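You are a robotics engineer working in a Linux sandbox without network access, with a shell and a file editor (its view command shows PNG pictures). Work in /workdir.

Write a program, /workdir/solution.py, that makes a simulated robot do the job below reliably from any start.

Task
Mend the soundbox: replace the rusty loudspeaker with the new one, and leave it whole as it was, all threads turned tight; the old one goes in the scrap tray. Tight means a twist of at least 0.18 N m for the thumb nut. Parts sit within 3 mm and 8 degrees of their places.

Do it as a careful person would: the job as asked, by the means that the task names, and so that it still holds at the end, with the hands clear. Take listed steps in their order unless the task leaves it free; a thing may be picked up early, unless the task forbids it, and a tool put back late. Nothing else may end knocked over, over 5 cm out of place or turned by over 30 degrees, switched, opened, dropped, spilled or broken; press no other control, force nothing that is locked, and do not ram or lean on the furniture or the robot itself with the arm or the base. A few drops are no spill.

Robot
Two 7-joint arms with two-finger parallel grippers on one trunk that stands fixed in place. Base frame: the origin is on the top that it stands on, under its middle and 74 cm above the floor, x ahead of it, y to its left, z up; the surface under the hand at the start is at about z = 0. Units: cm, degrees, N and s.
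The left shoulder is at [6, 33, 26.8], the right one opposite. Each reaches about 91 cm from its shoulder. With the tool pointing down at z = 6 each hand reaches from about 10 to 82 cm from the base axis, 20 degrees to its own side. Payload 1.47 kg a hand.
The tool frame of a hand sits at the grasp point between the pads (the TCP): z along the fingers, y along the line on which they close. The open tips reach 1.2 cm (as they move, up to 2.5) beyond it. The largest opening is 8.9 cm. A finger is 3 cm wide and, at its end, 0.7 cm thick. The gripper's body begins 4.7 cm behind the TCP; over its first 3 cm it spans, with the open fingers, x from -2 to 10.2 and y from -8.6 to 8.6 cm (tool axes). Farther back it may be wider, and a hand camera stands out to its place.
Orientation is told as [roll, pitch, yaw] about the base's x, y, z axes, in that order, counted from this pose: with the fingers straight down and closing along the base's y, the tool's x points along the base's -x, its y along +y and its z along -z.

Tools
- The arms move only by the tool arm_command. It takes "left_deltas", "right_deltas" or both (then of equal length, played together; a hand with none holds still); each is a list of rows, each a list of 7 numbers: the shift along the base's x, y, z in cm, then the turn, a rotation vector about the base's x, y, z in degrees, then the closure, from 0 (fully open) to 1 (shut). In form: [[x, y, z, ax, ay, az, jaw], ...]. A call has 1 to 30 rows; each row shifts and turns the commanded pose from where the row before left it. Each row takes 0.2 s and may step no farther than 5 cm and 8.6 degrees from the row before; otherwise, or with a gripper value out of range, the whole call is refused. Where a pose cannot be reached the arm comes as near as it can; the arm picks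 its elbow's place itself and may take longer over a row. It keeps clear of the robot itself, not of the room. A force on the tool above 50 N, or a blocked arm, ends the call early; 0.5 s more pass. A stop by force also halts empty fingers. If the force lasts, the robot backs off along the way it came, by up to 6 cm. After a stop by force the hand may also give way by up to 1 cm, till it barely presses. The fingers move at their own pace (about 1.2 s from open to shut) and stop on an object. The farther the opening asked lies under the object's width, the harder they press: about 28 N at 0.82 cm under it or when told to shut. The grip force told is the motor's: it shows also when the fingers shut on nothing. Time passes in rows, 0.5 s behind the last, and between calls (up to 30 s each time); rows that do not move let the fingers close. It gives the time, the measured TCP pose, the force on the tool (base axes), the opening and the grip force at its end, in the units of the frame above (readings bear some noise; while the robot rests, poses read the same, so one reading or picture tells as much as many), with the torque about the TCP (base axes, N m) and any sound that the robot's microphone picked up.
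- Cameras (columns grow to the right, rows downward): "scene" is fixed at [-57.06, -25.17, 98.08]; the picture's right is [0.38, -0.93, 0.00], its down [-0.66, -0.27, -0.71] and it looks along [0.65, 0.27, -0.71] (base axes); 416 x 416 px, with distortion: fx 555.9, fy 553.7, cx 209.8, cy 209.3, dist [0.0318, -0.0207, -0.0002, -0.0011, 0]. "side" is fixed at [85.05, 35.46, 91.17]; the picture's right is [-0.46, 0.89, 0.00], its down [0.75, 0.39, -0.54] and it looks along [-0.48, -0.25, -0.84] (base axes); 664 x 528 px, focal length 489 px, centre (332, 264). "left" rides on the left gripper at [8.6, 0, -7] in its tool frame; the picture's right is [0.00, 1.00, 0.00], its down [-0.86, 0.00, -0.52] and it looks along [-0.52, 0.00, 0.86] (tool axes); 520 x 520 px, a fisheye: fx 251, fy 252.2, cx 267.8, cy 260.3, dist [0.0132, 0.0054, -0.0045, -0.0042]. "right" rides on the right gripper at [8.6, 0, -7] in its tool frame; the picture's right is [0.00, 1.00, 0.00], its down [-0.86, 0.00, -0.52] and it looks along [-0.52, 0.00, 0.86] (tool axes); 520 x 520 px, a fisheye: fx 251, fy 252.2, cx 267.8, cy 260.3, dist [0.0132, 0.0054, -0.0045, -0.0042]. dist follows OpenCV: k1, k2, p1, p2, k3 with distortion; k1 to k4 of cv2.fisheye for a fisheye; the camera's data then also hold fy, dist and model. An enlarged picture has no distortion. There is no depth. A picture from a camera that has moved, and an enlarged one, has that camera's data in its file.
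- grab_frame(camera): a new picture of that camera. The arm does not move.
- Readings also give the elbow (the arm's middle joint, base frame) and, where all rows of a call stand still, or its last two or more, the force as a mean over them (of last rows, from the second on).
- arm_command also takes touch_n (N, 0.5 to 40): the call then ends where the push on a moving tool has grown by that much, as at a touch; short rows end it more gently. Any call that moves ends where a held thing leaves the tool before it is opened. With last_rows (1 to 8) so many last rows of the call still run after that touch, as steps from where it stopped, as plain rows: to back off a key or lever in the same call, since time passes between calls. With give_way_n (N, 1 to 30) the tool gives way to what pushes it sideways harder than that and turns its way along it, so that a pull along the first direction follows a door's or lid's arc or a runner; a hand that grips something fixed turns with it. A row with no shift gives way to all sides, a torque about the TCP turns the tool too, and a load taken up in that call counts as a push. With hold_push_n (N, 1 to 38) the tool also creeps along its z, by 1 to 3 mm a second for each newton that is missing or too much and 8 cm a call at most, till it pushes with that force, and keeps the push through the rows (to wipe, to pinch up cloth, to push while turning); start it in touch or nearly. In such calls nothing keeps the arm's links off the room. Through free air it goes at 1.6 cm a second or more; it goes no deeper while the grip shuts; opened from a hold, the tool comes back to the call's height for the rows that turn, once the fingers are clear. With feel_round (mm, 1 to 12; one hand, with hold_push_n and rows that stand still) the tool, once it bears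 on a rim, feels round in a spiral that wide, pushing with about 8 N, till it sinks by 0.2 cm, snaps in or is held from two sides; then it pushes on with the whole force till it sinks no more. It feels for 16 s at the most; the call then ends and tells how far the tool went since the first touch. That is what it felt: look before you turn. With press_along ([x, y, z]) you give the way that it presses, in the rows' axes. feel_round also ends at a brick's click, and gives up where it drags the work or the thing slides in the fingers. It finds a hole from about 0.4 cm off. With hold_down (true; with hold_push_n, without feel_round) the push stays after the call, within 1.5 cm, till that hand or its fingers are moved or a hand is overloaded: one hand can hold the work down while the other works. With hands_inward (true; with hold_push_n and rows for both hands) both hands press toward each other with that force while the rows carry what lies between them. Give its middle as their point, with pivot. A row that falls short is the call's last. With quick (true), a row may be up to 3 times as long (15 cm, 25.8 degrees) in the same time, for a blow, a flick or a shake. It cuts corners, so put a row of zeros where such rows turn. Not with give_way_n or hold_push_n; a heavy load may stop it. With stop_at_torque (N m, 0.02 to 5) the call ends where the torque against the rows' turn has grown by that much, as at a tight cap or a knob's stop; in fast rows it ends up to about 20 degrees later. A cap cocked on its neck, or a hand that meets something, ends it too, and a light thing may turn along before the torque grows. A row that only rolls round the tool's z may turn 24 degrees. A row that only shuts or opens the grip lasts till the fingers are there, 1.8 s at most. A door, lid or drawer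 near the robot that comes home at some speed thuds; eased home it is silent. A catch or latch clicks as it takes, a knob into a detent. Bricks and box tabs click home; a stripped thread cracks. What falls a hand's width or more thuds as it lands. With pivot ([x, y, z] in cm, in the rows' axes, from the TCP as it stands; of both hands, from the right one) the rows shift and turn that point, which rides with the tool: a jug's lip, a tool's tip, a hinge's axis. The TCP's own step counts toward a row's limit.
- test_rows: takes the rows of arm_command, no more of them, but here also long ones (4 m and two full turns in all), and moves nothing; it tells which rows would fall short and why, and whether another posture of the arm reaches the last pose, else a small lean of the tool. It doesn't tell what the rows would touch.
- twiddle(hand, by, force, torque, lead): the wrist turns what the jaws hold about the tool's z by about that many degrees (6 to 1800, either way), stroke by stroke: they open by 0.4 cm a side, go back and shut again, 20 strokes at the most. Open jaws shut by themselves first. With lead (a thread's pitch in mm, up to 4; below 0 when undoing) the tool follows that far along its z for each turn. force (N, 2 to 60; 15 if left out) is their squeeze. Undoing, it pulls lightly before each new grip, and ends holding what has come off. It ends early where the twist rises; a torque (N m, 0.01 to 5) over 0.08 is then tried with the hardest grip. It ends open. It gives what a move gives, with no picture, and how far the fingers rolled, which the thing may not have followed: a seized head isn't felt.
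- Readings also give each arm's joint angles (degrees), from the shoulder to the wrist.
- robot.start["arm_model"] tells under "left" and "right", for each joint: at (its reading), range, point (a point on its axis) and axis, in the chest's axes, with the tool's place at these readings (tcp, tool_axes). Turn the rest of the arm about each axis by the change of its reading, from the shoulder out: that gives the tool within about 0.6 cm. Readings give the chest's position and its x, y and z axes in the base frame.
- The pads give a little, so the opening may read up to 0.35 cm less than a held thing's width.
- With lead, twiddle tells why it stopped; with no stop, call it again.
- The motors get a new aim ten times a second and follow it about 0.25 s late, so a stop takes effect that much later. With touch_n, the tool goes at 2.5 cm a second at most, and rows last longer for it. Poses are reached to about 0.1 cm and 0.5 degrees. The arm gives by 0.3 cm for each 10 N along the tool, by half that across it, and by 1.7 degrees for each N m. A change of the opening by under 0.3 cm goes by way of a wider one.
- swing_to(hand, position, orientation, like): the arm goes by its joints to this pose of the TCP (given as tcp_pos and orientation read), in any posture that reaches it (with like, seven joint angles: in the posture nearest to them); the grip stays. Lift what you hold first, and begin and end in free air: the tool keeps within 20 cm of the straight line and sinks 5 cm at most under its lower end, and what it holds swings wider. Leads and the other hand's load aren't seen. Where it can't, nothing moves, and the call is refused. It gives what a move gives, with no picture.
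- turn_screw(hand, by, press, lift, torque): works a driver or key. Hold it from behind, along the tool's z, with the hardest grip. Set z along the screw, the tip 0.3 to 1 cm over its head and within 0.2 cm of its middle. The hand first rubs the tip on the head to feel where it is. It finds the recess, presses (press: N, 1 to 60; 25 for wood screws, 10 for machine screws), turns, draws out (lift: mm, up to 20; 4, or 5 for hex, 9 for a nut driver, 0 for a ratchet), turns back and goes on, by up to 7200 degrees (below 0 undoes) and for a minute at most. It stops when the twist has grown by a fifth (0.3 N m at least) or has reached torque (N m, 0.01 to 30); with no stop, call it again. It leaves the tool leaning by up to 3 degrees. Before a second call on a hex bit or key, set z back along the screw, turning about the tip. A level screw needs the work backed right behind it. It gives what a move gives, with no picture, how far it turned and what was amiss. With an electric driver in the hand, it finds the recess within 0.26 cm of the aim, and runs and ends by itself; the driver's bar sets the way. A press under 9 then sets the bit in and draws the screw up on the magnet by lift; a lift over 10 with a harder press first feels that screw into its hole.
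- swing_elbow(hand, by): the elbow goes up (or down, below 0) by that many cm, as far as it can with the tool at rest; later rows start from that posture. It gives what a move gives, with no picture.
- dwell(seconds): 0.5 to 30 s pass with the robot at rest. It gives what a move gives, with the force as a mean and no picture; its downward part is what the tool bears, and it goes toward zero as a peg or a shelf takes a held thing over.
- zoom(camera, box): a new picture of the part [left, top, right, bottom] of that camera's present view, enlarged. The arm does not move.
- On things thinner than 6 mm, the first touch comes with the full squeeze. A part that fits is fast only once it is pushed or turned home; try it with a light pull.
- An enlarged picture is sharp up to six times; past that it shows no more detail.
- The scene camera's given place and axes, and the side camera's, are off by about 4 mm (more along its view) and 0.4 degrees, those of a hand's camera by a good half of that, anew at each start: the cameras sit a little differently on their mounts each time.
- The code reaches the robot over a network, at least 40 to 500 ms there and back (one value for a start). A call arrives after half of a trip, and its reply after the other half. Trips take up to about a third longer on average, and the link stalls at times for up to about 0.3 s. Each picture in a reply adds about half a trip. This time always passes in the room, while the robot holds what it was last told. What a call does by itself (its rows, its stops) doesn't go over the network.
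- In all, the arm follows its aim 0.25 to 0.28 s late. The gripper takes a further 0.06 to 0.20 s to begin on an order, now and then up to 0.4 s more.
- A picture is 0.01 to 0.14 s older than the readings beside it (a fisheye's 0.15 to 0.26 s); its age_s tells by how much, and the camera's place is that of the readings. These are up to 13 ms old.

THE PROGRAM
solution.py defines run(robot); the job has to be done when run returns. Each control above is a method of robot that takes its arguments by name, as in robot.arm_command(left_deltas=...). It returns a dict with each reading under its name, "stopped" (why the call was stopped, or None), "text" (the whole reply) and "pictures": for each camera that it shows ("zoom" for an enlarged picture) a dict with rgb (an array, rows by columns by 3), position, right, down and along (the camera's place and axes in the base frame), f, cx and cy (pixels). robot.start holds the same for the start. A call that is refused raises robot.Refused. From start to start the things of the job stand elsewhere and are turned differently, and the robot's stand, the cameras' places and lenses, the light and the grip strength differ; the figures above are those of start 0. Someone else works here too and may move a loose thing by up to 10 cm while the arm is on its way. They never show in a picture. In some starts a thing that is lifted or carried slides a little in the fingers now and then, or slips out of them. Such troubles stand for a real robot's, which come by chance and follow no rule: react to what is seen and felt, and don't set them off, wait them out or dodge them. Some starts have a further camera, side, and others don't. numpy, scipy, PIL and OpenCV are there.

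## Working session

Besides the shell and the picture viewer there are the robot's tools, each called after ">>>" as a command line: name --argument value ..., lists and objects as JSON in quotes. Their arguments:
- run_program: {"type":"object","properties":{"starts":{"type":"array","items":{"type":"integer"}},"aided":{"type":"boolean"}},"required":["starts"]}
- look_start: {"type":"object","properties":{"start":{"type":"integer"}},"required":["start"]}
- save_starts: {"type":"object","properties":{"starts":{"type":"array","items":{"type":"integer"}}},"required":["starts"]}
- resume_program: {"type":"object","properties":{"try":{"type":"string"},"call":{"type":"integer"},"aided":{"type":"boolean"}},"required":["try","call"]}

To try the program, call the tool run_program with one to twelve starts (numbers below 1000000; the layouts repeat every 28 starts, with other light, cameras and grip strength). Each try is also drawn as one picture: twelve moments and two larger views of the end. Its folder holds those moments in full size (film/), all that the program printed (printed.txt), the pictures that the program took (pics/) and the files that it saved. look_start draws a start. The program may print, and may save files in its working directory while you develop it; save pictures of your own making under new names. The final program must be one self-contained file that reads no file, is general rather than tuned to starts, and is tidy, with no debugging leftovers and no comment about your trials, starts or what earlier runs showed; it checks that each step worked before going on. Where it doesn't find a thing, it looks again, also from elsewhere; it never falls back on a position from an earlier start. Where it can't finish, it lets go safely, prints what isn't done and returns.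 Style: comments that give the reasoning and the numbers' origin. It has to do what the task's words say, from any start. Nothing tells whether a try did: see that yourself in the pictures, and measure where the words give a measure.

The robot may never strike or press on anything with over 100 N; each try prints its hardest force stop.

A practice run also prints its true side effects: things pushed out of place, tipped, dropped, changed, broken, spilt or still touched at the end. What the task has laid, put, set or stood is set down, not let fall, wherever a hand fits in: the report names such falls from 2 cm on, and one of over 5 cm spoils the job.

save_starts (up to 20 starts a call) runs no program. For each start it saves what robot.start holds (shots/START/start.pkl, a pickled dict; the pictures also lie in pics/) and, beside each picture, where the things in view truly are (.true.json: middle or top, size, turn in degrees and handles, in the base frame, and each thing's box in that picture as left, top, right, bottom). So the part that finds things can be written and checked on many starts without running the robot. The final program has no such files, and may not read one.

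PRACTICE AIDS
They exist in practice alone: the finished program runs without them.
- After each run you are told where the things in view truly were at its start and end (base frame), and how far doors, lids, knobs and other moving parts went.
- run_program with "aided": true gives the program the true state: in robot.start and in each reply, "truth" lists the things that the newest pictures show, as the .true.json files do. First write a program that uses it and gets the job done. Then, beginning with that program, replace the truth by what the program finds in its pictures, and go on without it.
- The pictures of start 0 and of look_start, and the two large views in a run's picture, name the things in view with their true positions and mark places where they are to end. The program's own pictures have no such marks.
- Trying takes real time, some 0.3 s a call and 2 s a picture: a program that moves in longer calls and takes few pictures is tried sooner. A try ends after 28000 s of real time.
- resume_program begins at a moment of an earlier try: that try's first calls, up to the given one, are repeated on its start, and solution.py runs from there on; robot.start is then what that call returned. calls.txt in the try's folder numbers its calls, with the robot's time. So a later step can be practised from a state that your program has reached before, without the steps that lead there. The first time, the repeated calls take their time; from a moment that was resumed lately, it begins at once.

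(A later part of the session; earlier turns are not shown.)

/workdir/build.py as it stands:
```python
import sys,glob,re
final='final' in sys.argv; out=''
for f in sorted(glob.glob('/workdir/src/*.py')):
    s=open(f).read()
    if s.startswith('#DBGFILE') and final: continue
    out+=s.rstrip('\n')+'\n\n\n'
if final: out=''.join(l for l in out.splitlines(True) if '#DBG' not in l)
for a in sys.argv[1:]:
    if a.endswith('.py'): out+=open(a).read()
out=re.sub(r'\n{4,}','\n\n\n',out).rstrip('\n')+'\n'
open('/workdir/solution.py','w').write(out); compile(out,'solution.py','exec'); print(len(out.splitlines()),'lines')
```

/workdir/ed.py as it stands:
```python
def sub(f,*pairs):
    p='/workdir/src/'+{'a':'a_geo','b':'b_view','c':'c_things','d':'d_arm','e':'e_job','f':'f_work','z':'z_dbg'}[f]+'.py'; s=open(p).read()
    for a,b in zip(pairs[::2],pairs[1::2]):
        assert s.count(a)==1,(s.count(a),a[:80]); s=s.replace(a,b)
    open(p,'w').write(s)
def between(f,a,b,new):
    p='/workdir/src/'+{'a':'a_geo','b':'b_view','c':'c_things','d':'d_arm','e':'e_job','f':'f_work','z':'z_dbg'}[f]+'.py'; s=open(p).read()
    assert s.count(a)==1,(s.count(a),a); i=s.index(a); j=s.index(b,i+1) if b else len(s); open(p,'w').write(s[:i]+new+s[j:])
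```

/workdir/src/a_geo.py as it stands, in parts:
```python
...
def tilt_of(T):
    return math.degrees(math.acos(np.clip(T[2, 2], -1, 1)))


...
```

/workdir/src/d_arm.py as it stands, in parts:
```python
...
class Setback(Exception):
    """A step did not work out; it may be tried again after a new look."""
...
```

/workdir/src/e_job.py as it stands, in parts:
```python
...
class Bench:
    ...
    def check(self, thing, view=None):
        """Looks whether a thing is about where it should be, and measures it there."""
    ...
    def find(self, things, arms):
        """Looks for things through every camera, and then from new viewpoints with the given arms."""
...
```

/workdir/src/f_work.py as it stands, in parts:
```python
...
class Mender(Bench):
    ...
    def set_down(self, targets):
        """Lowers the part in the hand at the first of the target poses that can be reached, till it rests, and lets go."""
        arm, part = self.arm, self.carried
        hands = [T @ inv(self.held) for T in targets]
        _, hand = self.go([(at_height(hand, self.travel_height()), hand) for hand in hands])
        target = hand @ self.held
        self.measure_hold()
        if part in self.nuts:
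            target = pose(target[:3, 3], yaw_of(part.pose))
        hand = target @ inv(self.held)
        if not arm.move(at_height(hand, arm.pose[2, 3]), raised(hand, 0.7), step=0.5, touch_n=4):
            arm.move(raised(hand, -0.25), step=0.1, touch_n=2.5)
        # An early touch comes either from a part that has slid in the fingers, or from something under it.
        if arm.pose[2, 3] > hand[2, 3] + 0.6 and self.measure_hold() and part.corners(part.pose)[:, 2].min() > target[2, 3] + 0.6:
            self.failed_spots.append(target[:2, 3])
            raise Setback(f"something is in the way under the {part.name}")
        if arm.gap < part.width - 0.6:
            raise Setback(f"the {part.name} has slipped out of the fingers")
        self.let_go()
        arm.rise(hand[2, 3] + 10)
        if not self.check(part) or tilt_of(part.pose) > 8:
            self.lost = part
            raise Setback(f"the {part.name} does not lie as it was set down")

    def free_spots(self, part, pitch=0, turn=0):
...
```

```bash
cd /workdir && cat src/a_geo.py src/b_view.py src/c_things.py
```

```text
import math
from itertools import product

import cv2
import numpy as np
from scipy import ndimage
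from scipy.optimize import least_squares
from scipy.spatial import ConvexHull
from scipy.spatial.transform import Rotation

# ---------------------------------------------------------------------------------------------------------------------
# Poses: 4 x 4 matrices, lengths in cm, angles in degrees
# ---------------------------------------------------------------------------------------------------------------------


def pose(xyz=(0, 0, 0), yaw=0.0):
    """A level pose."""
    return nudge([*xyz, 0, 0, yaw])


def nudge(six):
    """The pose made of a shift and a rotation vector."""
    T = np.eye(4)
    T[:3, :3] = cv2.Rodrigues(np.radians(np.asarray(six[3:], float)))[0]
    T[:3, 3] = six[:3]
    return T


def pitched(angle, about=(0, 0, 0)):
    """The turn about a line along y through a point."""
    return pose(about) @ nudge([0, 0, 0, 0, angle, 0]) @ inv(pose(about))


def six_of(T):
    return np.r_[T[:3, 3], Rotation.from_matrix(T[:3, :3]).as_rotvec(degrees=True)]


def apply(T, points):
    return np.asarray(points, float) @ T[:3, :3].T + T[:3, 3]


def yaw_of(T):
    return math.degrees(math.atan2(T[1, 0], T[0, 0]))


def tilt_of(T):
    return math.degrees(math.acos(np.clip(T[2, 2], -1, 1)))


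def wrap(angle, period=360):
    return (angle + period / 2) % period - period / 2


def heading(angle):
    return np.array([math.cos(math.radians(angle)), math.sin(math.radians(angle))])


inv = np.linalg.inv
norm = np.linalg.norm

# A hand's pose is kept as the robot tells it: level at yaw 0 when the fingers point down and close along y. In these
# axes z runs back from the fingers to the wrist, and the camera is on the -x side (the data sheet's mount, turned).
CAMERA_MOUNT = np.array([[0, 0.8558, 0.5173, -8.6], [1, 0, 0, 0], [0, 0.5173, -0.8558, 7.0], [0, 0, 0, 1]])
WRIST = pose((0, 0, 24.7))

# ---------------------------------------------------------------------------------------------------------------------
# Shapes: convex prisms that hide what lies behind them, and the edges by which they are recognised
# ---------------------------------------------------------------------------------------------------------------------

# Steps in (red, green, blue) across an edge.
ANY, LIGHTER, DARKER, REDDER, YELLOWER = (0, 0, 0), (1, 1, 1), (-1, -1, -1), (1, -1, 0), (1, 0, -1.6)


def rectangle(length, width, x=0.0, y=0.0):
    return np.array([[1, -1], [1, 1], [-1, 1], [-1, -1]]) * [length / 2, width / 2] + [x, y]


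def oval(length, width=None, x=0.0, corners=24):
    angles = (np.arange(corners) + 0.5) * 2 * np.pi / corners
    return np.c_[np.cos(angles) * length / 2 + x, np.sin(angles) * (width or length) / 2]


def outward(outline):
    """The outward normals of an anticlockwise outline's sides."""
    sides = np.roll(outline, -1, 0) - outline
    return np.c_[sides[:, 1], -sides[:, 0], np.zeros(len(sides))] / norm(sides, axis=1)[:, None]


class Shape:
    """A thing's solids and edges, in its own axes: x along its length, z up, the origin under its middle."""

    def __init__(self):
        self.solids = []
        self.edges = np.zeros((0, 16))

    def solid(self, outline, low, high, top=1.0, sides=0.0, foot=0.0, shades=(ANY, ANY, ANY)):
        """Adds a prism; top, sides and foot weigh its edges, of which the lower ones count only at its image's border.

        shades are those of its top against the background, of its top against a side, and of a side at its foot.
        """
        normals, up = outward(outline), np.array([0, 0, 1])
        planes = np.c_[normals, -(normals[:, :2] * outline).sum(1)]
        self.solids.append(np.r_[planes, [[0, 0, 1, -high], [0, 0, -1, low]]])
        for i, (corner, after) in enumerate(zip(outline, np.roll(outline, -1, 0))):
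            self.edge([*corner, high], [*after, high], top, up, normals[i], shades[0])
            self.edge([*corner, high], [*after, high], top / 2, up, -normals[i], shades[1])
            self.edge([*corner, low], [*after, low], foot, normals[i], -up, shades[2])
            self.edge([*corner, low], [*corner, high], sides, normals[i], normals[i - 1])
        return self

    def mark(self, outline, z, weight=1.0, shade=ANY):
        """Adds an anticlockwise outline on a face; shade says how its inside differs from what is around it."""
        for corner, after in zip(outline, np.roll(outline, -1, 0)):
            self.edge([*corner, z], [*after, z], weight, [0, 0, 1], [0, 0, 0], shade)
        return self

    def edge(self, start, end, weight, face, other_face, shade=ANY):
        """Adds an edge, which shows when just one of the two faces is turned to the eye."""
        if weight:
            self.edges = np.r_[self.edges, [[*start, *end, *face, *other_face, weight, *shade]]]

    def hides(self, eye, points):
        """Which of the points (own axes) lie behind a solid, seen from the eye."""
        hidden = np.zeros(len(points), bool)
        for planes in self.solids:
            at_eye = planes[:, :3] @ eye + planes[:, 3] + 0.01
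            at_point = points @ planes[:, :3].T + planes[:, 3] + 0.01
            crossing = at_eye / (at_eye - at_point + 1e-12)
            enter = np.where(at_eye > 0, np.where(at_point < 0, crossing, 2), 0).max(1)
            leave = np.where((at_eye <= 0) & (at_point > 0), crossing, 1).min(1)
            hidden |= enter < leave
        return hidden

    def depth(self, points, margin=0.15):
        """How far the deepest of the points (own axes) lies under the top of a solid."""
        depth = 0.0
        for planes in self.solids:
            beyond = points @ planes[:-1, :3].T + planes[:-1, 3]
            depth = max(depth, -beyond[(beyond[:, :-1] < margin).all(1), -1].min(initial=0))
        return depth

    def samples(self, eye, spacing):
        """Points along the edges that face the eye, with their directions, weights and shades."""
        start, end = self.edges[:, :3], self.edges[:, 3:6]
        facing = [((eye - start) * self.edges[:, k:k + 3]).sum(1) > 0 for k in (6, 9)]
        length = norm(end - start, axis=1)
        count = np.where(facing[0] != facing[1], np.maximum(np.round(length / spacing), 1), 0).astype(int)
        which = np.repeat(np.arange(len(count)), count)
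        share = (np.arange(len(which)) - np.repeat(np.cumsum(count) - count, count) + 0.5) / count[which]
        along = (end - start)[which]
        weight = self.edges[which, 12] * np.minimum(length / np.maximum(count, 1) / spacing, 1)[which]
        # Seen from below, an outline runs the other way round.
        shade = self.edges[which, 13:] * np.sign(eye[2] - start[which, 2:])
        return start[which] + share[:, None] * along, along / length[which, None], weight, shade


def finger_reach(gap):
    """How far the tips stand beyond the TCP at an opening (measured on the table)."""
    return float(np.interp(gap, [2.7, 3.6, 4.4, 6.2, 8.85], [2.5, 2.47, 2.37, 2.07, 1.24]))


def hand_underside(gap):
    """Points on the lowest faces of the fingers, their links, the gripper's body, the camera and the wrist."""
    tip, half = -finger_reach(gap), gap / 2
    faces = [(-1.5, 1.5, half, half + 0.7, tip), (-1.5, 1.5, half, half + 1.7, tip + 1.7),
             (-2, 2, half, half + 4.2, tip + 3.8), (-2, 2, 0, half + 4.2, 4.7), (2, 10.2, 0, 2.6, 4.7),
             (-5, -2, 0, 4, 7.7)]
    return np.array([(x, side * y, z) for x0, x1, y0, y1, z in faces for side in (1, -1)
                     for x in -np.linspace(x0, x1, int((x1 - x0) / 0.6) + 2) for y in np.linspace(y0, y1, int((y1 - y0) / 0.6) + 2)])


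def hand_shape(gap):
    """What the gripper hides from its own camera, a little oversize."""
    shape, tip = Shape(), -finger_reach(gap)
    for side, (width, thick, low) in product((1, -1), ((3.3, 1.0, -0.15), (3.0, 1.7, 1.6), (3.8, 4.5, 3.6))):
        shape.solid(rectangle(width, thick, 0, side * (gap / 2 - 0.08 + thick / 2)), tip + low, 8, top=0)
    return shape.solid(rectangle(8, 18, -0.4), 4.3, 9, top=0)

# ---------------------------------------------------------------------------------------------------------------------
# Pictures, and fitting shapes to them
# ---------------------------------------------------------------------------------------------------------------------

# Ranges of log(red / green), log(blue / green) and log(green), each counted from the table's in the same camera, which
# takes out that camera's cast and brightness.
COLOURS = {
    "table": (-0.06, 0.04, -0.055, 0.045, -0.9, 0.8),
    "brown": (0.17, 0.45, -0.19, 0.06, -1.5, -0.1),
    "black": (-0.05, 0.2, -0.2, 0.25, -4, -0.35),
    "steel": (0.03, 0.13, 0.02, 0.16, -0.5, 1.2),
    "brass": (-0.05, 0.55, -4, -0.33, -1.6, 1.2),
    "glare": (-0.05, 0.25, -0.4, 0.16, 0.4, 2),
    "rust": (0.42, 1.3, -0.8, -0.12, -2.2, 0.2),
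    "red": (0.55, 2.5, -0.2, 0.25, -2.2, 0.4),
    "tan": (0.14, 0.34, -0.36, -0.12, -0.6, 0.6),
}


class View:
    """A picture with its camera. screens are the (shape, pose) pairs known to stand in it, such as the own fingers."""

    def __init__(self, picture, table_colour=None):
        self.rgb = np.asarray(picture["rgb"], np.float32)
        self.camera = np.eye(4)
        self.camera[:3] = np.array([picture[k] for k in ("right", "down", "along", "position")]).T
        self.camera[:3, :3] = Rotation.from_matrix(self.camera[:3, :3]).as_matrix()
        self.focal = np.array([picture["f"], picture.get("fy", picture["f"])])
        self.centre = np.array([picture["cx"], picture["cy"]]) - 0.5
        self.fisheye = picture.get("model") == "fisheye"
        self.dist = np.asarray(picture.get("dist", np.zeros(5)), float)
        self.screens = []
        light = np.log(cv2.GaussianBlur(self.rgb, (0, 0), 1) + 6)
        self.tints = np.dstack([light[..., 0] - light[..., 1], light[..., 2] - light[..., 1], light[..., 1]])
        self.table_colour = self.find_table_colour() if table_colour is None else table_colour

    def find_table_colour(self):
        """The table is the greenest of the large surfaces: of the common tints, that with the least red."""
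        tints = self.tints[::9, ::9].reshape(-1, 3)
        tints = tints[(tints[:, 2] > np.log(60)) & (tints[:, 2] < np.log(245))]
        alike = (norm(tints[::4, None, :2] - tints[:, :2], axis=2) < 0.025).mean(1)
        common = tints[::4][alike >= min(0.06, alike.max())]
        colour = common[common[:, 0].argmin()]
        for _ in range(4):
            colour = np.median(tints[norm(tints[:, :2] - colour[:2], axis=1) < 0.03], axis=0)
        return colour

    def shows(self, colours, points):
        """1 at the points where the picture has one of the colours, 0 at those where it hasn't."""
        tints = self.at(self.project(points), self.tints) - self.table_colour
        return np.any([((tints > COLOURS[c][::2]) & (tints < COLOURS[c][1::2])).all(-1) for c in colours.split()], 0)

    @property
    def eye(self):
        return self.camera[:3, 3]

    def project(self, points, camera=None, limit=1.08):
        """The pixels of points in the base frame; far outside the picture beyond the lens's field (limit, radians)."""
        local = apply(inv(self.camera if camera is None else camera), points)
        off_axis = norm(local[..., :2], axis=-1) + 1e-9
        angle = np.arctan2(off_axis, local[..., 2])
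        if self.fisheye:
            radius = angle * np.polyval([*self.dist[::-1], 1], angle ** 2)
        else:
            radius = np.tan(np.minimum(angle, 1.1))
            radius = radius * np.polyval([self.dist[4], self.dist[1], self.dist[0], 1], np.minimum(radius, 0.7) ** 2)
        radius = np.where(angle < limit, radius, 9)
        return local[..., :2] * (radius / off_axis)[..., None] * self.focal + self.centre

    def inside(self, pixels, margin=2):
        return ((pixels >= margin) & (pixels < np.array(self.rgb.shape[1::-1]) - margin)).all(-1)

    def at(self, pixels, image=None):
        """The picture's values (or those of an image of its size) at pixels in an array of any shape."""
        image = self.rgb if image is None else image
        count = pixels.size // 2
        padded = np.zeros((count // 1024 + 1, 1024, 2), np.float32)
        padded.reshape(-1, 2)[:count] = pixels.reshape(-1, 2)
        values = cv2.remap(image, padded, None, cv2.INTER_LINEAR, borderMode=cv2.BORDER_REPLICATE)
        return values.reshape(-1, *image.shape[2:])[:count].reshape(*pixels.shape[:-1], *image.shape[2:])

    def sees(self, points, screens=()):
        seen = self.inside(self.project(points))
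        for shape, T in [*self.screens, *screens]:
            seen[seen] = ~shape.hides(apply(inv(T), self.eye), apply(inv(T), points[seen]))
        return seen

    def scale(self, point):
        """Pixels to the cm at a point."""
        return self.focal[0] / norm(point - self.eye)


class Edges:
    """The points on a shape's edges that a view should show, and where the picture really has an edge near each."""

    def __init__(self, view, shape, T, screens=(), spacing=4.0):
        found = shape.samples(apply(inv(T), view.eye), spacing / view.scale(T[:3, 3]))
        seen = view.sees(apply(T, found[0]), [(shape, T), *screens])
        self.view = view
        self.points, along, self.weight, self.shade = (values[seen] for values in found)
        self.pixels = view.project(apply(T, self.points))
        tangent = view.project(apply(T, self.points + 0.02 * along)) - self.pixels
        self.tangent = tangent / (norm(tangent, axis=1)[:, None] + 1e-9)
        self.normal = self.tangent[:, ::-1] * [-1, 1]

    def strength(self, steps):
        """The size of colour steps; where it is known how the colour changes across an edge, only that part counts."""
        shade = self.shade[:, None] / (norm(self.shade, axis=1)[:, None, None] + 1e-9)
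        return np.where(shade.any(2), (steps * shade).sum(2), norm(steps, axis=2))

    def match(self, reach):
        """Takes for each point the colour step across its edge, within reach pixels, that is both strong and near."""
        steps = np.arange(-reach - 2, reach + 2.01, 0.5)
        grid = (self.pixels[:, None, None] + steps[:, None, None] * self.normal[:, None, None]
                + np.arange(-2, 3)[:, None] * self.tangent[:, None, None])
        patch = self.view.at(grid)
        profile = patch.mean(2)
        slope = (profile[:, 3:] - profile[:, :-3]) / 1.5
        offsets = (steps[3:] + steps[:-3]) / 2
        strength = self.strength(-slope).clip(0)
        # An edge that runs another way changes the picture along ours as well.
        askew = abs(self.strength(patch[:, :, 4] - patch[:, :, 0])) / 4
        askew = (askew[:, 2:-1] + askew[:, 1:-2]) / 2
        left, middle, right = strength[:, :-2], strength[:, 1:-1], strength[:, 2:]
        peak = (middle > left) & (middle >= right) & (middle > 1.5 + 2 * askew[:, 1:-1])
        merit = peak * np.sqrt(middle) * np.exp(-(offsets[1:-1] / reach) ** 2)
        rows, best = np.arange(len(merit)), merit.argmax(1)
        left, middle, right = left[rows, best], middle[rows, best], right[rows, best]
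        self.offset = offsets[1:-1][best] + 0.25 * (right - left) / (2 * middle - left - right + 1e-6)
        self.matched = merit[rows, best] > 0
        self.trust = self.weight * self.matched * np.minimum(middle / 8, 1)
        self.target = self.pixels + self.offset[:, None] * self.normal
        return self

    def misfit(self, T, camera=None):
        return ((self.view.project(apply(T, self.points), camera) - self.target) * self.normal).sum(1)


def fit(views, shape, T, freedom, screens=(), reaches=(8, 5, 3, 2, 2), spacing=4):
    """Moves a shape from the pose T till its edges lie on those of the pictures.

    freedom says how far the pose may be off (x, y, z in cm and three turns in degrees, own axes; 0 locks). Returns the
    pose and the share of the edges that the pictures bear out.
    """
    freedom, change = np.asarray(freedom, float), np.zeros(6)
    for reach in reaches:
        seen = [Edges(view, shape, T @ nudge(change * freedom), screens, spacing) for view in views]
        seen = [edges.match(reach) for edges in seen if len(edges.points) >= 10]
        if not seen:
            return T, 0.0

        def misfit(change):
            return np.concatenate([edges.misfit(T @ nudge(change * freedom)) for edges in seen])

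        base = misfit(change)
        slopes = np.array([(misfit(change + 0.001 * unit) - base) / 0.001 for unit in np.eye(6)]).T
        # Neighbouring points err alike, so that ten of them count as one measurement good to a pixel.
        trust, step = np.concatenate([edges.trust for edges in seen]) / 10, np.zeros(6)
        for width in (reach, reach / 2, reach / 3, reach / 4):
            weight = trust / (1 + ((base + slopes @ step) / width) ** 2) ** 2
            step = -np.linalg.solve(slopes.T * weight @ slopes + np.eye(6), slopes.T * weight @ base + change)
        change = change + step
    # An edge fits if it is within a pixel, plus 0.1 mm for what the shape leaves out.
    good = np.concatenate([edges.matched for edges in seen]) & (abs(base + slopes @ step) < 1 + 0.01 * views[0].scale(T[:3, 3]))
    # Both directions count alike, or a long thing that is off along its length would pass on its long sides alone.
    normal, weight = (np.concatenate([getattr(edges, name) for edges in seen]) for name in ("normal", "weight"))
    borne_out, expected = (np.linalg.det(normal.T * w @ normal + k * np.eye(2)) for w, k in ((weight * good, 0.5), (weight, 1)))
    return T @ nudge(change * freedom), math.sqrt(borne_out / expected)

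# ---------------------------------------------------------------------------------------------------------------------
# The things of the job. Their sizes were measured in enlarged pictures and between the fingers.
# ---------------------------------------------------------------------------------------------------------------------

STUD_X = 5.9  # the two studs stand this far from the panel's middle
STUD_TOP = 9.0
NUT_MIDDLE = (0, 0, 0.95)  # of the nut's rim, which stands on a hub 0.5 high
HOLE = 0.6  # square holes, on studs of 0.4: 1 mm of play each way

# How far a first guess may be off (x, y, z, then turns about them), for a thing that lies flat and for one that may not.
FLAT = (1, 1, 0.4, 0.4, 0.4, 6)
LEVEL = (0.3, 0.3, 0, 0, 0, 1)
LOOSE = (1, 1, 0.8, 8, 6, 6)


class Thing(Shape):
    """A shape with its colours, the way to hold it, and its pose as last seen."""

    def __init__(self, name, size, seat=0.0, width=0.0, grip=0.0, plate=0.0, symmetry=180):
        super().__init__()
        self.name = name
        self.size = np.array(size)
        self.seat = seat  # the height of its underside when it is built in
        self.width = width  # between the pads
        self.grip = grip  # the height of the TCP over its underside
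        self.plate = plate  # the height over its underside at which the studs enter it
        self.symmetry = symmetry
        self.spots = []
        self.pose = None

    def paint(self, colours, z, *places):
        """Notes the colours to be seen at some places, and at their mirror images in both axes."""
        mirrored = {(x * i, y * j) for x, y in places for i in (1, -1) for j in (1, -1)}
        self.spots.append((colours, z, np.array(sorted(mirrored), float)))
        return self

    def holes(self, z):
        for x in (STUD_X, -STUD_X):
            self.mark(rectangle(HOLE, HOLE, x), z, weight=3)
        return self

    def corners(self, T, margin=0.0):
        outline = rectangle(*(self.size[:2] + 2 * margin))
        return apply(T, np.r_[np.c_[outline, np.zeros(4)], np.c_[outline, np.full(4, self.size[2])]])


def make_panel():
    panel = Thing("panel", (23, 13, 2.8))
    panel.solid(rectangle(23, 13), 0, 0.4, top=0.4).solid(rectangle(21, 11), 0.4, 2.8, sides=1, foot=1, shades=(REDDER, LIGHTER, DARKER))
    for x in (STUD_X, -STUD_X):
        panel.solid(oval(0.6, x=x, corners=6), 2.8, STUD_TOP, top=0)
    panel.paint("brown", 2.8, (9.3, 4.3), (5, 4.5), (0, 4.5), (9.3, 0)).paint("brown black rust brass", 2.8, (4, 1))
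    return panel.paint("table", 0, (14, 0), (13.5, 6), (8, 9), (0, 9))


def make_speaker(name, colour):
    speaker = Thing(name, (13.4, 5, 3.1), seat=2.8, width=3.6, grip=4.3)
    speaker.solid(rectangle(13.4, 5), 0, 0.3).holes(0.3).mark(oval(9, 4.4), 0.63, 0.3, DARKER)
    speaker.solid(oval(3.6), 1.9, 2.8, top=0).solid(oval(3.22), 2.8, 3.1)
    speaker.paint(colour, 0.9, (5.5, 1.3), (4, 1.9)).paint(colour, 3.7, (0.6, 0.6))
    return speaker.paint("black", 1.5, (3, 0.9)).paint("table tan red brown", 0.5, (8.5, 0), (5.5, 4.2))


def make_strap():
    strap = Thing("clamp strap", (13.4, 1.8, 1.1), seat=5.9, width=1.78, grip=2.8)
    strap.solid(rectangle(13.4, 1.8), 0, 0.3).holes(0.3).solid(rectangle(3.83, 1.78), 0.3, 1.1, foot=1)
    strap.paint("red", 1.1, (1.3, 0.3)).paint("steel glare", 0.3, (3.3, 0.3), (4.8, 0.3))
    return strap.paint("table brown black tan", 0, (0, 2.6), (4, 2))


def make_cover():
    cover = Thing("rear cover", (14.6, 5.9, 5.85), seat=2.8, width=1.62, grip=7.25, plate=4.2)
    cover.solid(rectangle(14.6, 5.9), 0, 4.48, sides=1, foot=1).holes(4.48)
    cover.solid(rectangle(3.6, 1.62), 4.48, 5.85, top=0)
    for x in (2.5, 3, 3.5, 4):
        cover.mark(rectangle(0.13, 4.4, x), 4.48, 0.3, LIGHTER).mark(rectangle(0.13, 4.4, -x), 4.48, 0.3, LIGHTER)
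    cover.paint("black", 4.48, (6.3, 2), (1, 2)).paint("black", 0, (6.3, 2), (0, 2))
    return cover.paint("table brown tan red", 2.2, (10.5, 0), (5, 6.2))


def make_nut():
    nut = Thing("thumb nut", (2.6, 2.6, 1.45), seat=7.3, width=2.6, grip=2.75, symmetry=30)
    # Its chamfer makes a second edge 0.5 mm inside the outline, but only at the outline does the colour change.
    nut.solid(oval(2.62, corners=12), 0.5, 1.41, sides=1, foot=1, shades=(YELLOWER, ANY, YELLOWER)).mark(oval(0.58, corners=12), 1.45, 0.3)
    nut.solid(oval(1.6, corners=12), 0, 0.5, top=0, sides=0.5, foot=0.5)
    return nut.paint("brass glare", 1.45, (0.55, 0.55)).paint("table brown black tan red", 0.7, (2.8, 0), (2, 2), (0, 2.8))


def make_tray():
    tray = Thing("scrap tray", (20, 13, 3))
    # Its round corners tell where the ends are when the speaker in the hand hides the rest of them.
    rim = np.concatenate([oval(1.8, corners=12)[3 * k:3 * k + 3] + corner for k, corner in enumerate(np.roll(rectangle(18.26, 11.26), -1, 0))])
    tray.edges = Shape().solid(rim, 0, 3, shades=(REDDER, ANY, ANY)).edges
    tray.solid(rectangle(19, 12), 0, 0.4, top=0)
    for side in (1, -1):
        tray.solid(rectangle(19.4, 0.3, y=6.15 * side), 0, 2.8, top=0).solid(rectangle(0.3, 12.4, 9.65 * side), 0, 2.8, top=0)
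    tray.paint("red", 2.5, (4, 5.3), (0, 5.3)).paint("red", 2.5, (8.8, 5.3), (8.8, 0))
    return tray.paint("table", 1.5, (12, 0), (12, 5)).paint("table", 1.5, (7, 8.5), (0, 8.5))


def search(view, thing, near, radius, height=0.0, count=4):
    """The level poses within radius of a point at which the picture best shows a thing's colours, with their scores."""
    cell = 0.5 if thing.size[1] < 10 else 1.0
    border = int(16 / cell)
    axis = np.arange(-int(radius / cell) - border, int(radius / cell) + border + 1) * cell
    x, y = np.meshgrid(near[0] + axis, near[1] + axis, indexing="ij")
    layers = []
    for colours, z, places in thing.spots:
        points = np.c_[x.ravel(), y.ravel(), np.full(x.size, z + height)]
        # What is out of sight speaks neither for nor against.
        layer = np.where(view.sees(points), view.shows(colours, points), 0.35).astype(np.float32)
        layers.append((cv2.GaussianBlur(layer.reshape(x.shape), (0, 0), 0.35 / cell), places))
    yaws, inner = np.arange(0, thing.symmetry, 7.5 if thing.symmetry > 30 else 30), len(axis) - 2 * border
    scores = np.ones((len(yaws), inner, inner), np.float32)
    for score, yaw in zip(scores, yaws):
        for layer, places in layers:
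            shifts = np.round(places @ pose(yaw=yaw)[:2, :2].T / cell).astype(int) + border
            score *= 0.15 + 0.85 * sum(layer[i:i + inner, j:j + inner] for i, j in shifts) / len(shifts)
    found = []
    for _ in range(count):
        k, i, j = np.unravel_index(scores.argmax(), scores.shape)
        score = float(scores[k, i, j]) ** (1 / len(layers))
        found.append((score, pose((x[i + border, j + border], y[i + border, j + border], height), yaws[k])))
        around = int(3 / cell)
        scores[:, max(i - around, 0):i + around + 1, max(j - around, 0):j + around + 1] = 0
    return [(score, T) for score, T in found if score > 0.55]


def colour_score(view, thing, T, screens=()):
    """How well the picture shows a thing's colours at a pose, as far as they are in sight; on the scale of search."""
    shares = []
    for colours, z, places in thing.spots:
        points = apply(T, np.c_[places, np.full(len(places), z)])
        shown = view.shows(colours, points)[view.sees(points, screens)]
        shares.append(0.15 + 0.85 * (shown.sum() + 0.3) / (len(shown) + 0.5))
    return float(np.prod(shares) ** (1 / len(shares)))


def at_known_height(view, thing, T, z, screens=()):
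    """One picture tells distance worst of all; this slides a fit along the line of sight to a level pose at a height."""
    ray = view.eye - apply(T, [0, 0, thing.size[2] / 2])
    level = pose(T[:3, 3] + ray * (z - T[2, 3]) / ray[2], yaw_of(T))
    return fit([view], thing, level, LEVEL, screens, (3, 2))[0]


def best_fit(view, thing, guesses, freedom, screens=()):
    """Fits a thing from several guesses; returns the best pose and the share of its edges that the picture shows."""

    def merit(result):
        # Where the picture leaves it open, as when a thing's ends are out of sight, the first guess holds.
        return result[1] - 0.05 * norm(result[0][:3, 3] - guesses[0][:3, 3])

    reach = float(np.clip(0.6 * view.scale(guesses[0][:3, 3]), 5, 16))
    rough = [fit([view], thing, T, freedom, screens, (reach, reach * 0.7, reach * 0.4, 3), 7) for T in guesses]
    return max((fit([view], thing, T, freedom, screens, (4, 3, 2)) for T, _ in sorted(rough, key=merit)[-2:]), key=merit)


def leanings(view, thing, T):
    """A level pose, and the same one propped up at a side or an end, in the same place in the picture."""
    poses, middle = [], T[:3, 3] + [0, 0, 1.2]
    for roll, pitch in product((0, 11, -11, 22, -22), (0, 10, -10)):
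        leaning = T @ nudge([0, 0, 0, roll, pitch, 0])
        rise = T[2, 3] - thing.corners(leaning)[:, 2].min()
        ray = view.eye - middle
        leaning[:3, 3] += ray / ray[2] * (rise - 0.6) + [0, 0, 0.6]
        poses.append(leaning)
    if thing.symmetry < 180:
        # A nut can also lean steeply, or stand on its rim.
        poses += [T @ pose((0, 0, 0.3), yaw) @ pitched(pitch, NUT_MIDDLE) @ pose(yaw=spin)
                  for yaw in range(0, 360, 30) for pitch, spin in ((35, 0), (35, 15), (60, 0), (90, 0))]
    return poses
```

```bash
cd /workdir && cat > /tmp/e1.py <<'EOF'
from ed import *
sub('f', '''        if not self.check(part) or tilt_of(part.pose) > 8:
            self.lost = part
            raise Setback(f"the {part.name} does not lie as it was set down")
''', '''        # Till it is seen to lie flat, the part counts as lost.
        lost, self.lost = self.lost, part
        if not self.check(part):
            self.find([part], [arm])
        if tilt_of(part.pose) > 8:
            raise Setback(f"the {part.name} does not lie flat")
        self.lost = lost
''')
EOF
PYTHONPATH=. python3 /tmp/e1.py && python3 build.py && cp -r src keep/src_046
```

```text
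1607 lines
```

>>> run_program --starts '[160,140,141,142,143,144,145,146,147,148,149,150]'

```text
start 160: the program ran to its end; ended at 1902 s after 765 calls; force stops 0; side effects: none; picture: runs/046_start160/film.png
truly, at the start (base frame, cm): speaker panel middle [15.4, -11.9, 4.5], turned -94.0 degrees; new loudspeaker middle [15.7, 19.6, 2.5], turned -169.0 degrees; rear cover middle [15.4, -11.9, 5.7], turned -94.0 degrees; thumb nut middle [15.8, -6.0, 8.0], turned -94.0 degrees; thumb nut middle [15.0, -17.8, 8.0], turned -94.0 degrees; pod scrap top [22.0, -47.4, 0.4], turned -60.0 degrees; leaflet middle [39.5, -3.7, 13.3], turned -84.0 degrees; scrap tray middle [22.0, -47.4, 1.5], turned -60.0 degrees; spares board middle [11.9, 12.6, 0.8], turned -104.0 degrees
truly, at the end (base frame, cm): speaker panel middle [15.1, -12.1, 4.5], turned -94.0 degrees; new loudspeaker middle [15.0, -12.1, 4.3], turned -94.0 degrees; rear cover middle [15.0, -12.0, 5.7], turned -94.0 degrees; thumb nut middle [15.5, -6.2, 8.0], turned 140.0 degrees; thumb nut middle [14.6, -17.9, 8.0], turned 122.0 degrees; rusty loudspeaker middle [22.1, -47.4, 2.0], turned 121.0 degrees; pod scrap top [22.0, -47.4, 0.4], turned -60.0 degrees; leaflet middle [39.5, -3.7, 13.3], turned -84.0 degrees; spares board middle [11.9, 12.6, 0.8], turned -104.0 degrees; scrap tray middle [22.0, -47.4, 1.5], turned -60.0 degrees
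truly, parts that move: cooker lid turns from 0 (shut) to 95 (open) degrees: -0 at the start, -0 to -0 on the way, -0 at the end
Trying to fit the thumb nut: the thumb nut does not go over the studs.
The soundbox is mended.

start 140: the program ran to its end; ended at 1845 s after 603 calls; force stops 0; side effects: none; picture: runs/046_start140/film.png
truly, at the start (base frame, cm): speaker panel middle [38.3, 12.7, 4.5], turned -103.0 degrees; new loudspeaker middle [60.2, 37.6, 2.3], turned -136.0 degrees; rear cover middle [38.3, 12.7, 5.7], turned -103.0 degrees; thumb nut middle [39.6, 18.4, 8.0], turned -103.0 degrees; thumb nut middle [36.9, 6.9, 8.0], turned -103.0 degrees; pod scrap top [13.4, -10.3, 0.4], turned -161.0 degrees; leaflet middle [60.2, -2.1, 13.3], turned -132.0 degrees; spares board middle [53.3, 40.2, 0.8], turned -147.0 degrees; scrap tray middle [13.4, -10.3, 1.5], turned -161.0 degrees
truly, at the end (base frame, cm): speaker panel middle [38.0, 12.8, 4.5], turned -103.0 degrees; new loudspeaker middle [38.0, 12.9, 4.3], turned -103.0 degrees; clamp strap middle [37.9, 12.7, 6.4], turned -103.0 degrees; rear cover middle [37.9, 12.7, 5.7], turned -103.0 degrees; thumb nut middle [39.3, 18.5, 8.0], turned 49.0 degrees; thumb nut middle [36.7, 7.0, 8.0], turned 4.0 degrees; rusty loudspeaker middle [13.4, -10.3, 2.0], turned -161.0 degrees; pod scrap top [13.4, -10.3, 0.4], turned -161.0 degrees; leaflet middle [60.2, -2.1, 13.3], turned -132.0 degrees; spares board middle [53.3, 40.2, 0.8], turned -147.0 degrees
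The soundbox is mended.

start 141: the program ran to its end; ended at 1834 s after 551 calls; force stops 0; side effects: none; picture: runs/046_start141/film.png
truly, at the start (base frame, cm): speaker panel middle [40.1, 11.6, 4.5], turned -115.0 degrees; new loudspeaker middle [57.4, 30.5, 1.6], turned -66.0 degrees; rear cover middle [40.1, 11.6, 5.7], turned -115.0 degrees; thumb nut middle [42.5, 16.9, 8.0], turned -115.0 degrees; thumb nut middle [37.6, 6.2, 8.0], turned -115.0 degrees; pod scrap top [13.2, -10.5, 0.4], turned -160.0 degrees; leaflet middle [59.7, -0.5, 13.3], turned -132.0 degrees; scrap tray middle [13.2, -10.5, 1.5], turned -160.0 degrees; spares board middle [49.4, 39.5, 0.8], turned -123.0 degrees
truly, at the end (base frame, cm): speaker panel middle [39.8, 11.7, 4.5], turned -115.0 degrees; new loudspeaker middle [39.8, 11.7, 4.3], turned -115.0 degrees; clamp strap middle [39.7, 11.6, 6.4], turned -115.0 degrees; rear cover middle [39.8, 11.6, 5.7], turned -116.0 degrees; thumb nut middle [42.3, 17.0, 8.0], turned 166.0 degrees; thumb nut middle [37.3, 6.3, 8.0], turned 18.0 degrees; rusty loudspeaker middle [13.2, -10.5, 2.0], turned -160.0 degrees; pod scrap top [13.2, -10.5, 0.4], turned -160.0 degrees; leaflet middle [59.7, -0.5, 13.3], turned -132.0 degrees; spares board middle [49.4, 39.5, 0.8], turned -123.0 degrees
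The soundbox is mended.

start 142: the program ran to its end; ended at 1770 s after 606 calls; force stops 0; side effects: none; picture: runs/046_start142/film.png
truly, at the start (base frame, cm): speaker panel middle [40.8, 9.4, 4.5], turned -153.0 degrees; new loudspeaker middle [63.0, 29.7, 2.1], turned 165.0 degrees; rear cover middle [40.8, 9.4, 5.7], turned -153.0 degrees; thumb nut middle [46.1, 12.0, 8.0], turned -153.0 degrees; thumb nut middle [35.6, 6.7, 8.0], turned -153.0 degrees; pod scrap top [19.4, -7.0, 0.4], turned -154.0 degrees; leaflet middle [55.6, -6.1, 13.3], turned -135.0 degrees; scrap tray middle [19.4, -7.0, 1.5], turned -154.0 degrees; spares board middle [54.2, 32.6, 0.8], turned -127.0 degrees
truly, at the end (base frame, cm): speaker panel middle [40.6, 9.7, 4.5], turned -153.0 degrees; new loudspeaker middle [40.6, 9.7, 4.3], turned -153.0 degrees; clamp strap middle [40.5, 9.7, 6.4], turned -153.0 degrees; rear cover middle [40.6, 9.7, 5.7], turned -154.0 degrees; thumb nut middle [45.8, 12.4, 8.0], turned 130.0 degrees; thumb nut middle [35.3, 7.1, 8.0], turned 108.0 degrees; rusty loudspeaker middle [19.4, -7.1, 2.0], turned 26.0 degrees; pod scrap top [19.4, -7.0, 0.4], turned -154.0 degrees; leaflet middle [55.6, -6.1, 13.3], turned -135.0 degrees; scrap tray middle [19.4, -7.0, 1.5], turned -154.0 degrees; spares board middle [54.2, 32.6, 0.8], turned -127.0 degrees
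The soundbox is mended.

start 143: the program ran to its end; ended at 2438 s after 796 calls; force stops 0; side effects: none; picture: runs/046_start143/film.png
truly, at the start (base frame, cm): speaker panel middle [26.2, 18.1, 4.5], turned -83.0 degrees; new loudspeaker middle [56.2, 24.2, 2.0], turned -22.0 degrees; rear cover middle [26.2, 18.1, 5.7], turned -83.0 degrees; thumb nut middle [25.5, 24.0, 8.0], turned -83.0 degrees; thumb nut middle [26.9, 12.3, 8.0], turned -83.0 degrees; pod scrap top [16.3, -9.4, 0.4], turned -145.0 degrees; leaflet middle [50.7, -9.2, 13.3], turned -131.0 degrees; spares board middle [56.3, 36.2, 0.8], turned -124.0 degrees; scrap tray middle [16.3, -9.4, 1.5], turned -145.0 degrees
truly, at the end (base frame, cm): speaker panel middle [25.6, 18.2, 4.5], turned -84.0 degrees; new loudspeaker middle [25.6, 18.2, 4.3], turned -84.0 degrees; clamp strap middle [25.6, 18.2, 6.4], turned -84.0 degrees; rear cover middle [25.6, 18.2, 5.7], turned -84.0 degrees; thumb nut middle [24.9, 24.1, 8.0], turned 61.0 degrees; thumb nut middle [26.2, 12.4, 8.0], turned 123.0 degrees; rusty loudspeaker middle [16.3, -9.4, 2.0], turned -144.0 degrees; pod scrap top [16.3, -9.4, 0.4], turned -145.0 degrees; leaflet middle [50.7, -9.2, 13.3], turned -131.0 degrees; scrap tray middle [16.3, -9.4, 1.5], turned -145.0 degrees
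Trying to take off the thumb nut: the thumb nut has slipped out of the fingers.
Trying to take off the thumb nut: the fingers could not get around the thumb nut.
The soundbox is mended.

start 144: the program ran to its end; ended at 1855 s after 606 calls; force stops 0; side effects: none; picture: runs/046_start144/film.png
truly, at the start (base frame, cm): speaker panel middle [28.7, 17.0, 4.5], turned -140.0 degrees; new loudspeaker middle [62.0, 33.8, 2.1], turned -128.0 degrees; rear cover middle [28.7, 17.0, 5.7], turned -140.0 degrees; thumb nut middle [33.2, 20.8, 8.0], turned -140.0 degrees; thumb nut middle [24.2, 13.2, 8.0], turned -140.0 degrees; pod scrap top [16.5, -5.2, 0.4], turned -133.0 degrees; leaflet middle [54.7, -8.0, 13.3], turned -134.0 degrees; spares board middle [54.6, 40.5, 0.8], turned -169.0 degrees
truly, at the end (base frame, cm): speaker panel middle [28.4, 17.2, 4.5], turned -140.0 degrees; new loudspeaker middle [28.4, 17.2, 4.3], turned -140.0 degrees; clamp strap middle [28.4, 17.1, 6.4], turned -140.0 degrees; rear cover middle [28.4, 17.2, 5.7], turned -140.0 degrees; thumb nut middle [32.9, 21.0, 8.0], turned 133.0 degrees; thumb nut middle [23.9, 13.4, 8.0], turned 106.0 degrees; rusty loudspeaker middle [16.5, -5.3, 2.0], turned 47.0 degrees; pod scrap top [16.5, -5.2, 0.4], turned -133.0 degrees; scrap tray middle [16.5, -5.2, 1.5], turned -133.0 degrees; leaflet middle [54.7, -8.0, 13.3], turned -134.0 degrees
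The soundbox is mended.

start 145: the program ran to its end; ended at 2026 s after 612 calls; force stops 0; side effects: none; picture: runs/046_start145/film.png
truly, at the start (base frame, cm): speaker panel middle [24.7, 20.2, 4.5], turned -153.0 degrees; new loudspeaker middle [50.4, 26.2, 1.6], turned 65.0 degrees; rear cover middle [24.7, 20.2, 5.7], turned -153.0 degrees; thumb nut middle [29.9, 22.8, 8.0], turned -153.0 degrees; thumb nut middle [19.4, 17.5, 8.0], turned -153.0 degrees; pod scrap top [11.9, -9.7, 0.4], turned -134.0 degrees; leaflet middle [52.7, 2.9, 13.3], turned -129.0 degrees; spares board middle [46.1, 37.9, 0.8], turned -130.0 degrees
truly, at the end (base frame, cm): speaker panel middle [24.4, 20.6, 4.5], turned -153.0 degrees; new loudspeaker middle [24.4, 20.6, 4.3], turned -153.0 degrees; clamp strap middle [24.3, 20.6, 6.4], turned -154.0 degrees; rear cover middle [24.3, 20.6, 5.7], turned -153.0 degrees; thumb nut middle [29.6, 23.2, 8.0], turned 124.0 degrees; thumb nut middle [19.1, 17.9, 8.0], turned 85.0 degrees; rusty loudspeaker middle [12.0, -9.8, 2.0], turned 46.0 degrees; pod scrap top [11.9, -9.7, 0.4], turned -134.0 degrees; leaflet middle [52.7, 2.9, 13.3], turned -129.0 degrees; scrap tray middle [11.9, -9.7, 1.5], turned -134.0 degrees; spares board middle [46.1, 37.9, 0.8], turned -130.0 degrees
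The soundbox is mended.

start 146: the program ran to its end; ended at 1793 s after 615 calls; force stops 0; side effects: none; picture: runs/046_start146/film.png
truly, at the start (base frame, cm): speaker panel middle [33.5, 15.2, 4.5], turned -164.0 degrees; new loudspeaker middle [55.3, 38.2, 2.7], turned -9.0 degrees; rear cover middle [33.5, 15.2, 5.7], turned -164.0 degrees; thumb nut middle [39.2, 16.8, 8.0], turned -164.0 degrees; thumb nut middle [27.9, 13.6, 8.0], turned -164.0 degrees; pod scrap top [18.1, -8.7, 0.4], turned -155.0 degrees; spares board middle [48.4, 34.7, 0.8], turned -126.0 degrees; leaflet middle [60.9, -0.5, 13.3], turned -139.0 degrees; scrap tray middle [18.1, -8.7, 1.5], turned -155.0 degrees
truly, at the end (base frame, cm): speaker panel middle [33.4, 15.4, 4.5], turned -164.0 degrees; new loudspeaker middle [33.4, 15.4, 4.3], turned -164.0 degrees; clamp strap middle [33.4, 15.5, 6.4], turned -164.0 degrees; rear cover middle [33.4, 15.5, 5.7], turned -164.0 degrees; thumb nut middle [39.1, 17.0, 8.0], turned 77.0 degrees; thumb nut middle [27.7, 13.8, 8.0], turned 99.0 degrees; rusty loudspeaker middle [18.1, -8.7, 2.0], turned 25.0 degrees; pod scrap top [18.1, -8.7, 0.4], turned -155.0 degrees; scrap tray middle [18.1, -8.7, 1.5], turned -155.0 degrees; leaflet middle [60.9, -0.5, 13.3], turned -139.0 degrees; spares board middle [48.4, 34.7, 0.8], turned -126.0 degrees
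The soundbox is mended.

start 147: the program ran to its end; ended at 1958 s after 576 calls; force stops 0; side effects: none; picture: runs/046_start147/film.png
truly, at the start (base frame, cm): speaker panel middle [22.1, 15.3, 4.5], turned -141.0 degrees; new loudspeaker middle [42.8, 25.1, 2.0], turned -139.0 degrees; rear cover middle [22.1, 15.3, 5.7], turned -141.0 degrees; thumb nut middle [26.6, 19.0, 8.0], turned -141.0 degrees; thumb nut middle [17.5, 11.5, 8.0], turned -141.0 degrees; pod scrap top [9.2, -11.4, 0.4], turned -148.0 degrees; leaflet middle [50.6, -3.2, 13.3], turned -139.0 degrees; spares board middle [43.8, 34.8, 0.8], turned -149.0 degrees
truly, at the end (base frame, cm): speaker panel middle [21.7, 15.6, 4.5], turned -141.0 degrees; new loudspeaker middle [21.7, 15.5, 4.3], turned -141.0 degrees; rear cover middle [21.7, 15.6, 5.7], turned -142.0 degrees; thumb nut middle [26.3, 19.3, 8.0], turned 120.0 degrees; thumb nut middle [17.2, 11.9, 8.0], turned 149.0 degrees; rusty loudspeaker middle [9.3, -11.4, 2.0], turned 32.0 degrees; pod scrap top [9.2, -11.4, 0.4], turned -148.0 degrees; scrap tray middle [9.2, -11.4, 1.5], turned -148.0 degrees; leaflet middle [50.6, -3.2, 13.3], turned -139.0 degrees; spares board middle [43.8, 34.8, 0.8], turned -149.0 degrees
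The soundbox is mended.

start 148: the program ran to its end; ended at 2058 s after 596 calls; force stops 0; side effects: none; picture: runs/046_start148/film.png
truly, at the start (base frame, cm): speaker panel middle [34.7, 17.4, 4.5], turned -137.0 degrees; new loudspeaker middle [47.2, 10.9, 1.6], turned -145.0 degrees; rear cover middle [34.7, 17.4, 5.7], turned -137.0 degrees; thumb nut middle [39.0, 21.4, 8.0], turned -137.0 degrees; thumb nut middle [30.4, 13.4, 8.0], turned -137.0 degrees; pod scrap top [18.3, -9.2, 0.4], turned -155.0 degrees; leaflet middle [54.2, -8.8, 13.3], turned -136.0 degrees; spares board middle [51.5, 33.9, 0.8], turned -136.0 degrees; scrap tray middle [18.3, -9.2, 1.5], turned -155.0 degrees
truly, at the end (base frame, cm): speaker panel middle [34.4, 17.6, 4.5], turned -136.0 degrees; new loudspeaker middle [34.3, 17.6, 4.3], turned -136.0 degrees; clamp strap middle [34.4, 17.5, 6.4], turned -137.0 degrees; rear cover middle [34.4, 17.5, 5.7], turned -137.0 degrees; thumb nut middle [38.7, 21.6, 8.0], turned 79.0 degrees; thumb nut middle [30.1, 13.5, 8.0], turned 101.0 degrees; rusty loudspeaker middle [18.3, -9.2, 2.0], turned 25.0 degrees; pod scrap top [18.3, -9.2, 0.4], turned -155.0 degrees; leaflet middle [54.2, -8.8, 13.3], turned -136.0 degrees; scrap tray middle [18.3, -9.2, 1.5], turned -155.0 degrees; spares board middle [51.5, 33.9, 0.8], turned -136.0 degrees
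The soundbox is mended.

start 149: the program ran to its end; ended at 2118 s after 667 calls; force stops 0; side effects: none; picture: runs/046_start149/film.png
truly, at the start (base frame, cm): speaker panel middle [22.9, 17.9, 4.5], turned -160.0 degrees; new loudspeaker middle [47.1, 43.2, 2.6], turned 35.0 degrees; rear cover middle [22.9, 17.9, 5.7], turned -160.0 degrees; thumb nut middle [28.5, 19.9, 8.0], turned -160.0 degrees; thumb nut middle [17.4, 15.9, 8.0], turned -160.0 degrees; pod scrap top [14.0, -10.8, 0.4], turned -129.0 degrees; leaflet middle [49.3, -4.1, 13.3], turned -132.0 degrees; spares board middle [41.1, 36.5, 0.8], turned -162.0 degrees; scrap tray middle [14.0, -10.8, 1.5], turned -129.0 degrees
truly, at the end (base frame, cm): speaker panel middle [22.6, 18.4, 4.5], turned -162.0 degrees; new loudspeaker middle [22.6, 18.4, 4.3], turned -161.0 degrees; clamp strap middle [22.5, 18.5, 6.4], turned -162.0 degrees; rear cover middle [22.5, 18.4, 5.7], turned -162.0 degrees; thumb nut middle [28.2, 20.3, 8.0], turned 107.0 degrees; thumb nut middle [17.0, 16.6, 8.0], turned 106.0 degrees; rusty loudspeaker middle [14.0, -10.9, 2.0], turned 51.0 degrees; pod scrap top [14.0, -10.8, 0.4], turned -129.0 degrees; scrap tray middle [14.0, -10.8, 1.5], turned -129.0 degrees; leaflet middle [49.3, -4.1, 13.3], turned -132.0 degrees; spares board middle [41.1, 36.5, 0.8], turned -162.0 degrees
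Trying to take off the thumb nut: the left arm was stopped: stopped in row 13 (left hand): the held thing left the tool; the commanded pose is now the measured one.
Trying to take off the rear cover: the left arm was stopped: stopped in row 1 (left hand): the held thing left the tool; the commanded pose is now the measured one.
The soundbox is mended.

start 150: the program ran to its end; ended at 1922 s after 702 calls; force stops 0; side effects: none; picture: runs/046_start150/film.png
truly, at the start (base frame, cm): speaker panel middle [38.1, 16.0, 4.5], turned -62.0 degrees; new loudspeaker middle [39.5, 41.0, 2.0], turned -98.0 degrees; rear cover middle [38.1, 16.0, 5.7], turned -62.0 degrees; thumb nut middle [35.3, 21.2, 8.0], turned -62.0 degrees; thumb nut middle [40.9, 10.8, 8.0], turned -62.0 degrees; pod scrap top [48.1, -15.2, 0.4], turned -120.0 degrees; scrap tray middle [48.1, -15.2, 1.5], turned -120.0 degrees; spares board middle [33.1, 45.8, 0.8], turned -108.0 degrees; leaflet middle [61.7, 24.8, 13.3], turned -92.0 degrees
truly, at the end (base frame, cm): speaker panel middle [37.9, 16.0, 4.5], turned -61.0 degrees; new loudspeaker middle [37.8, 16.0, 4.3], turned -61.0 degrees; clamp strap middle [37.9, 15.9, 6.4], turned -62.0 degrees; rear cover middle [37.9, 16.0, 5.7], turned -62.0 degrees; thumb nut middle [35.1, 21.2, 8.0], turned 127.0 degrees; thumb nut middle [40.7, 10.8, 8.0], turned 111.0 degrees; rusty loudspeaker middle [48.1, -15.1, 2.0], turned -120.0 degrees; pod scrap top [48.1, -15.2, 0.4], turned -120.0 degrees; leaflet middle [61.7, 24.8, 13.3], turned -92.0 degrees; spares board middle [33.1, 45.8, 0.8], turned -108.0 degrees
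Trying to fit the new loudspeaker: the left arm was stopped: stopped in row 5 (left hand): the held thing left the tool; the commanded pose is now the measured one.
Trying to fit the rear cover: the left arm was stopped: stopped in row 12 (left hand): the held thing left the tool; the commanded pose is now the measured one.
The soundbox is mended.
```

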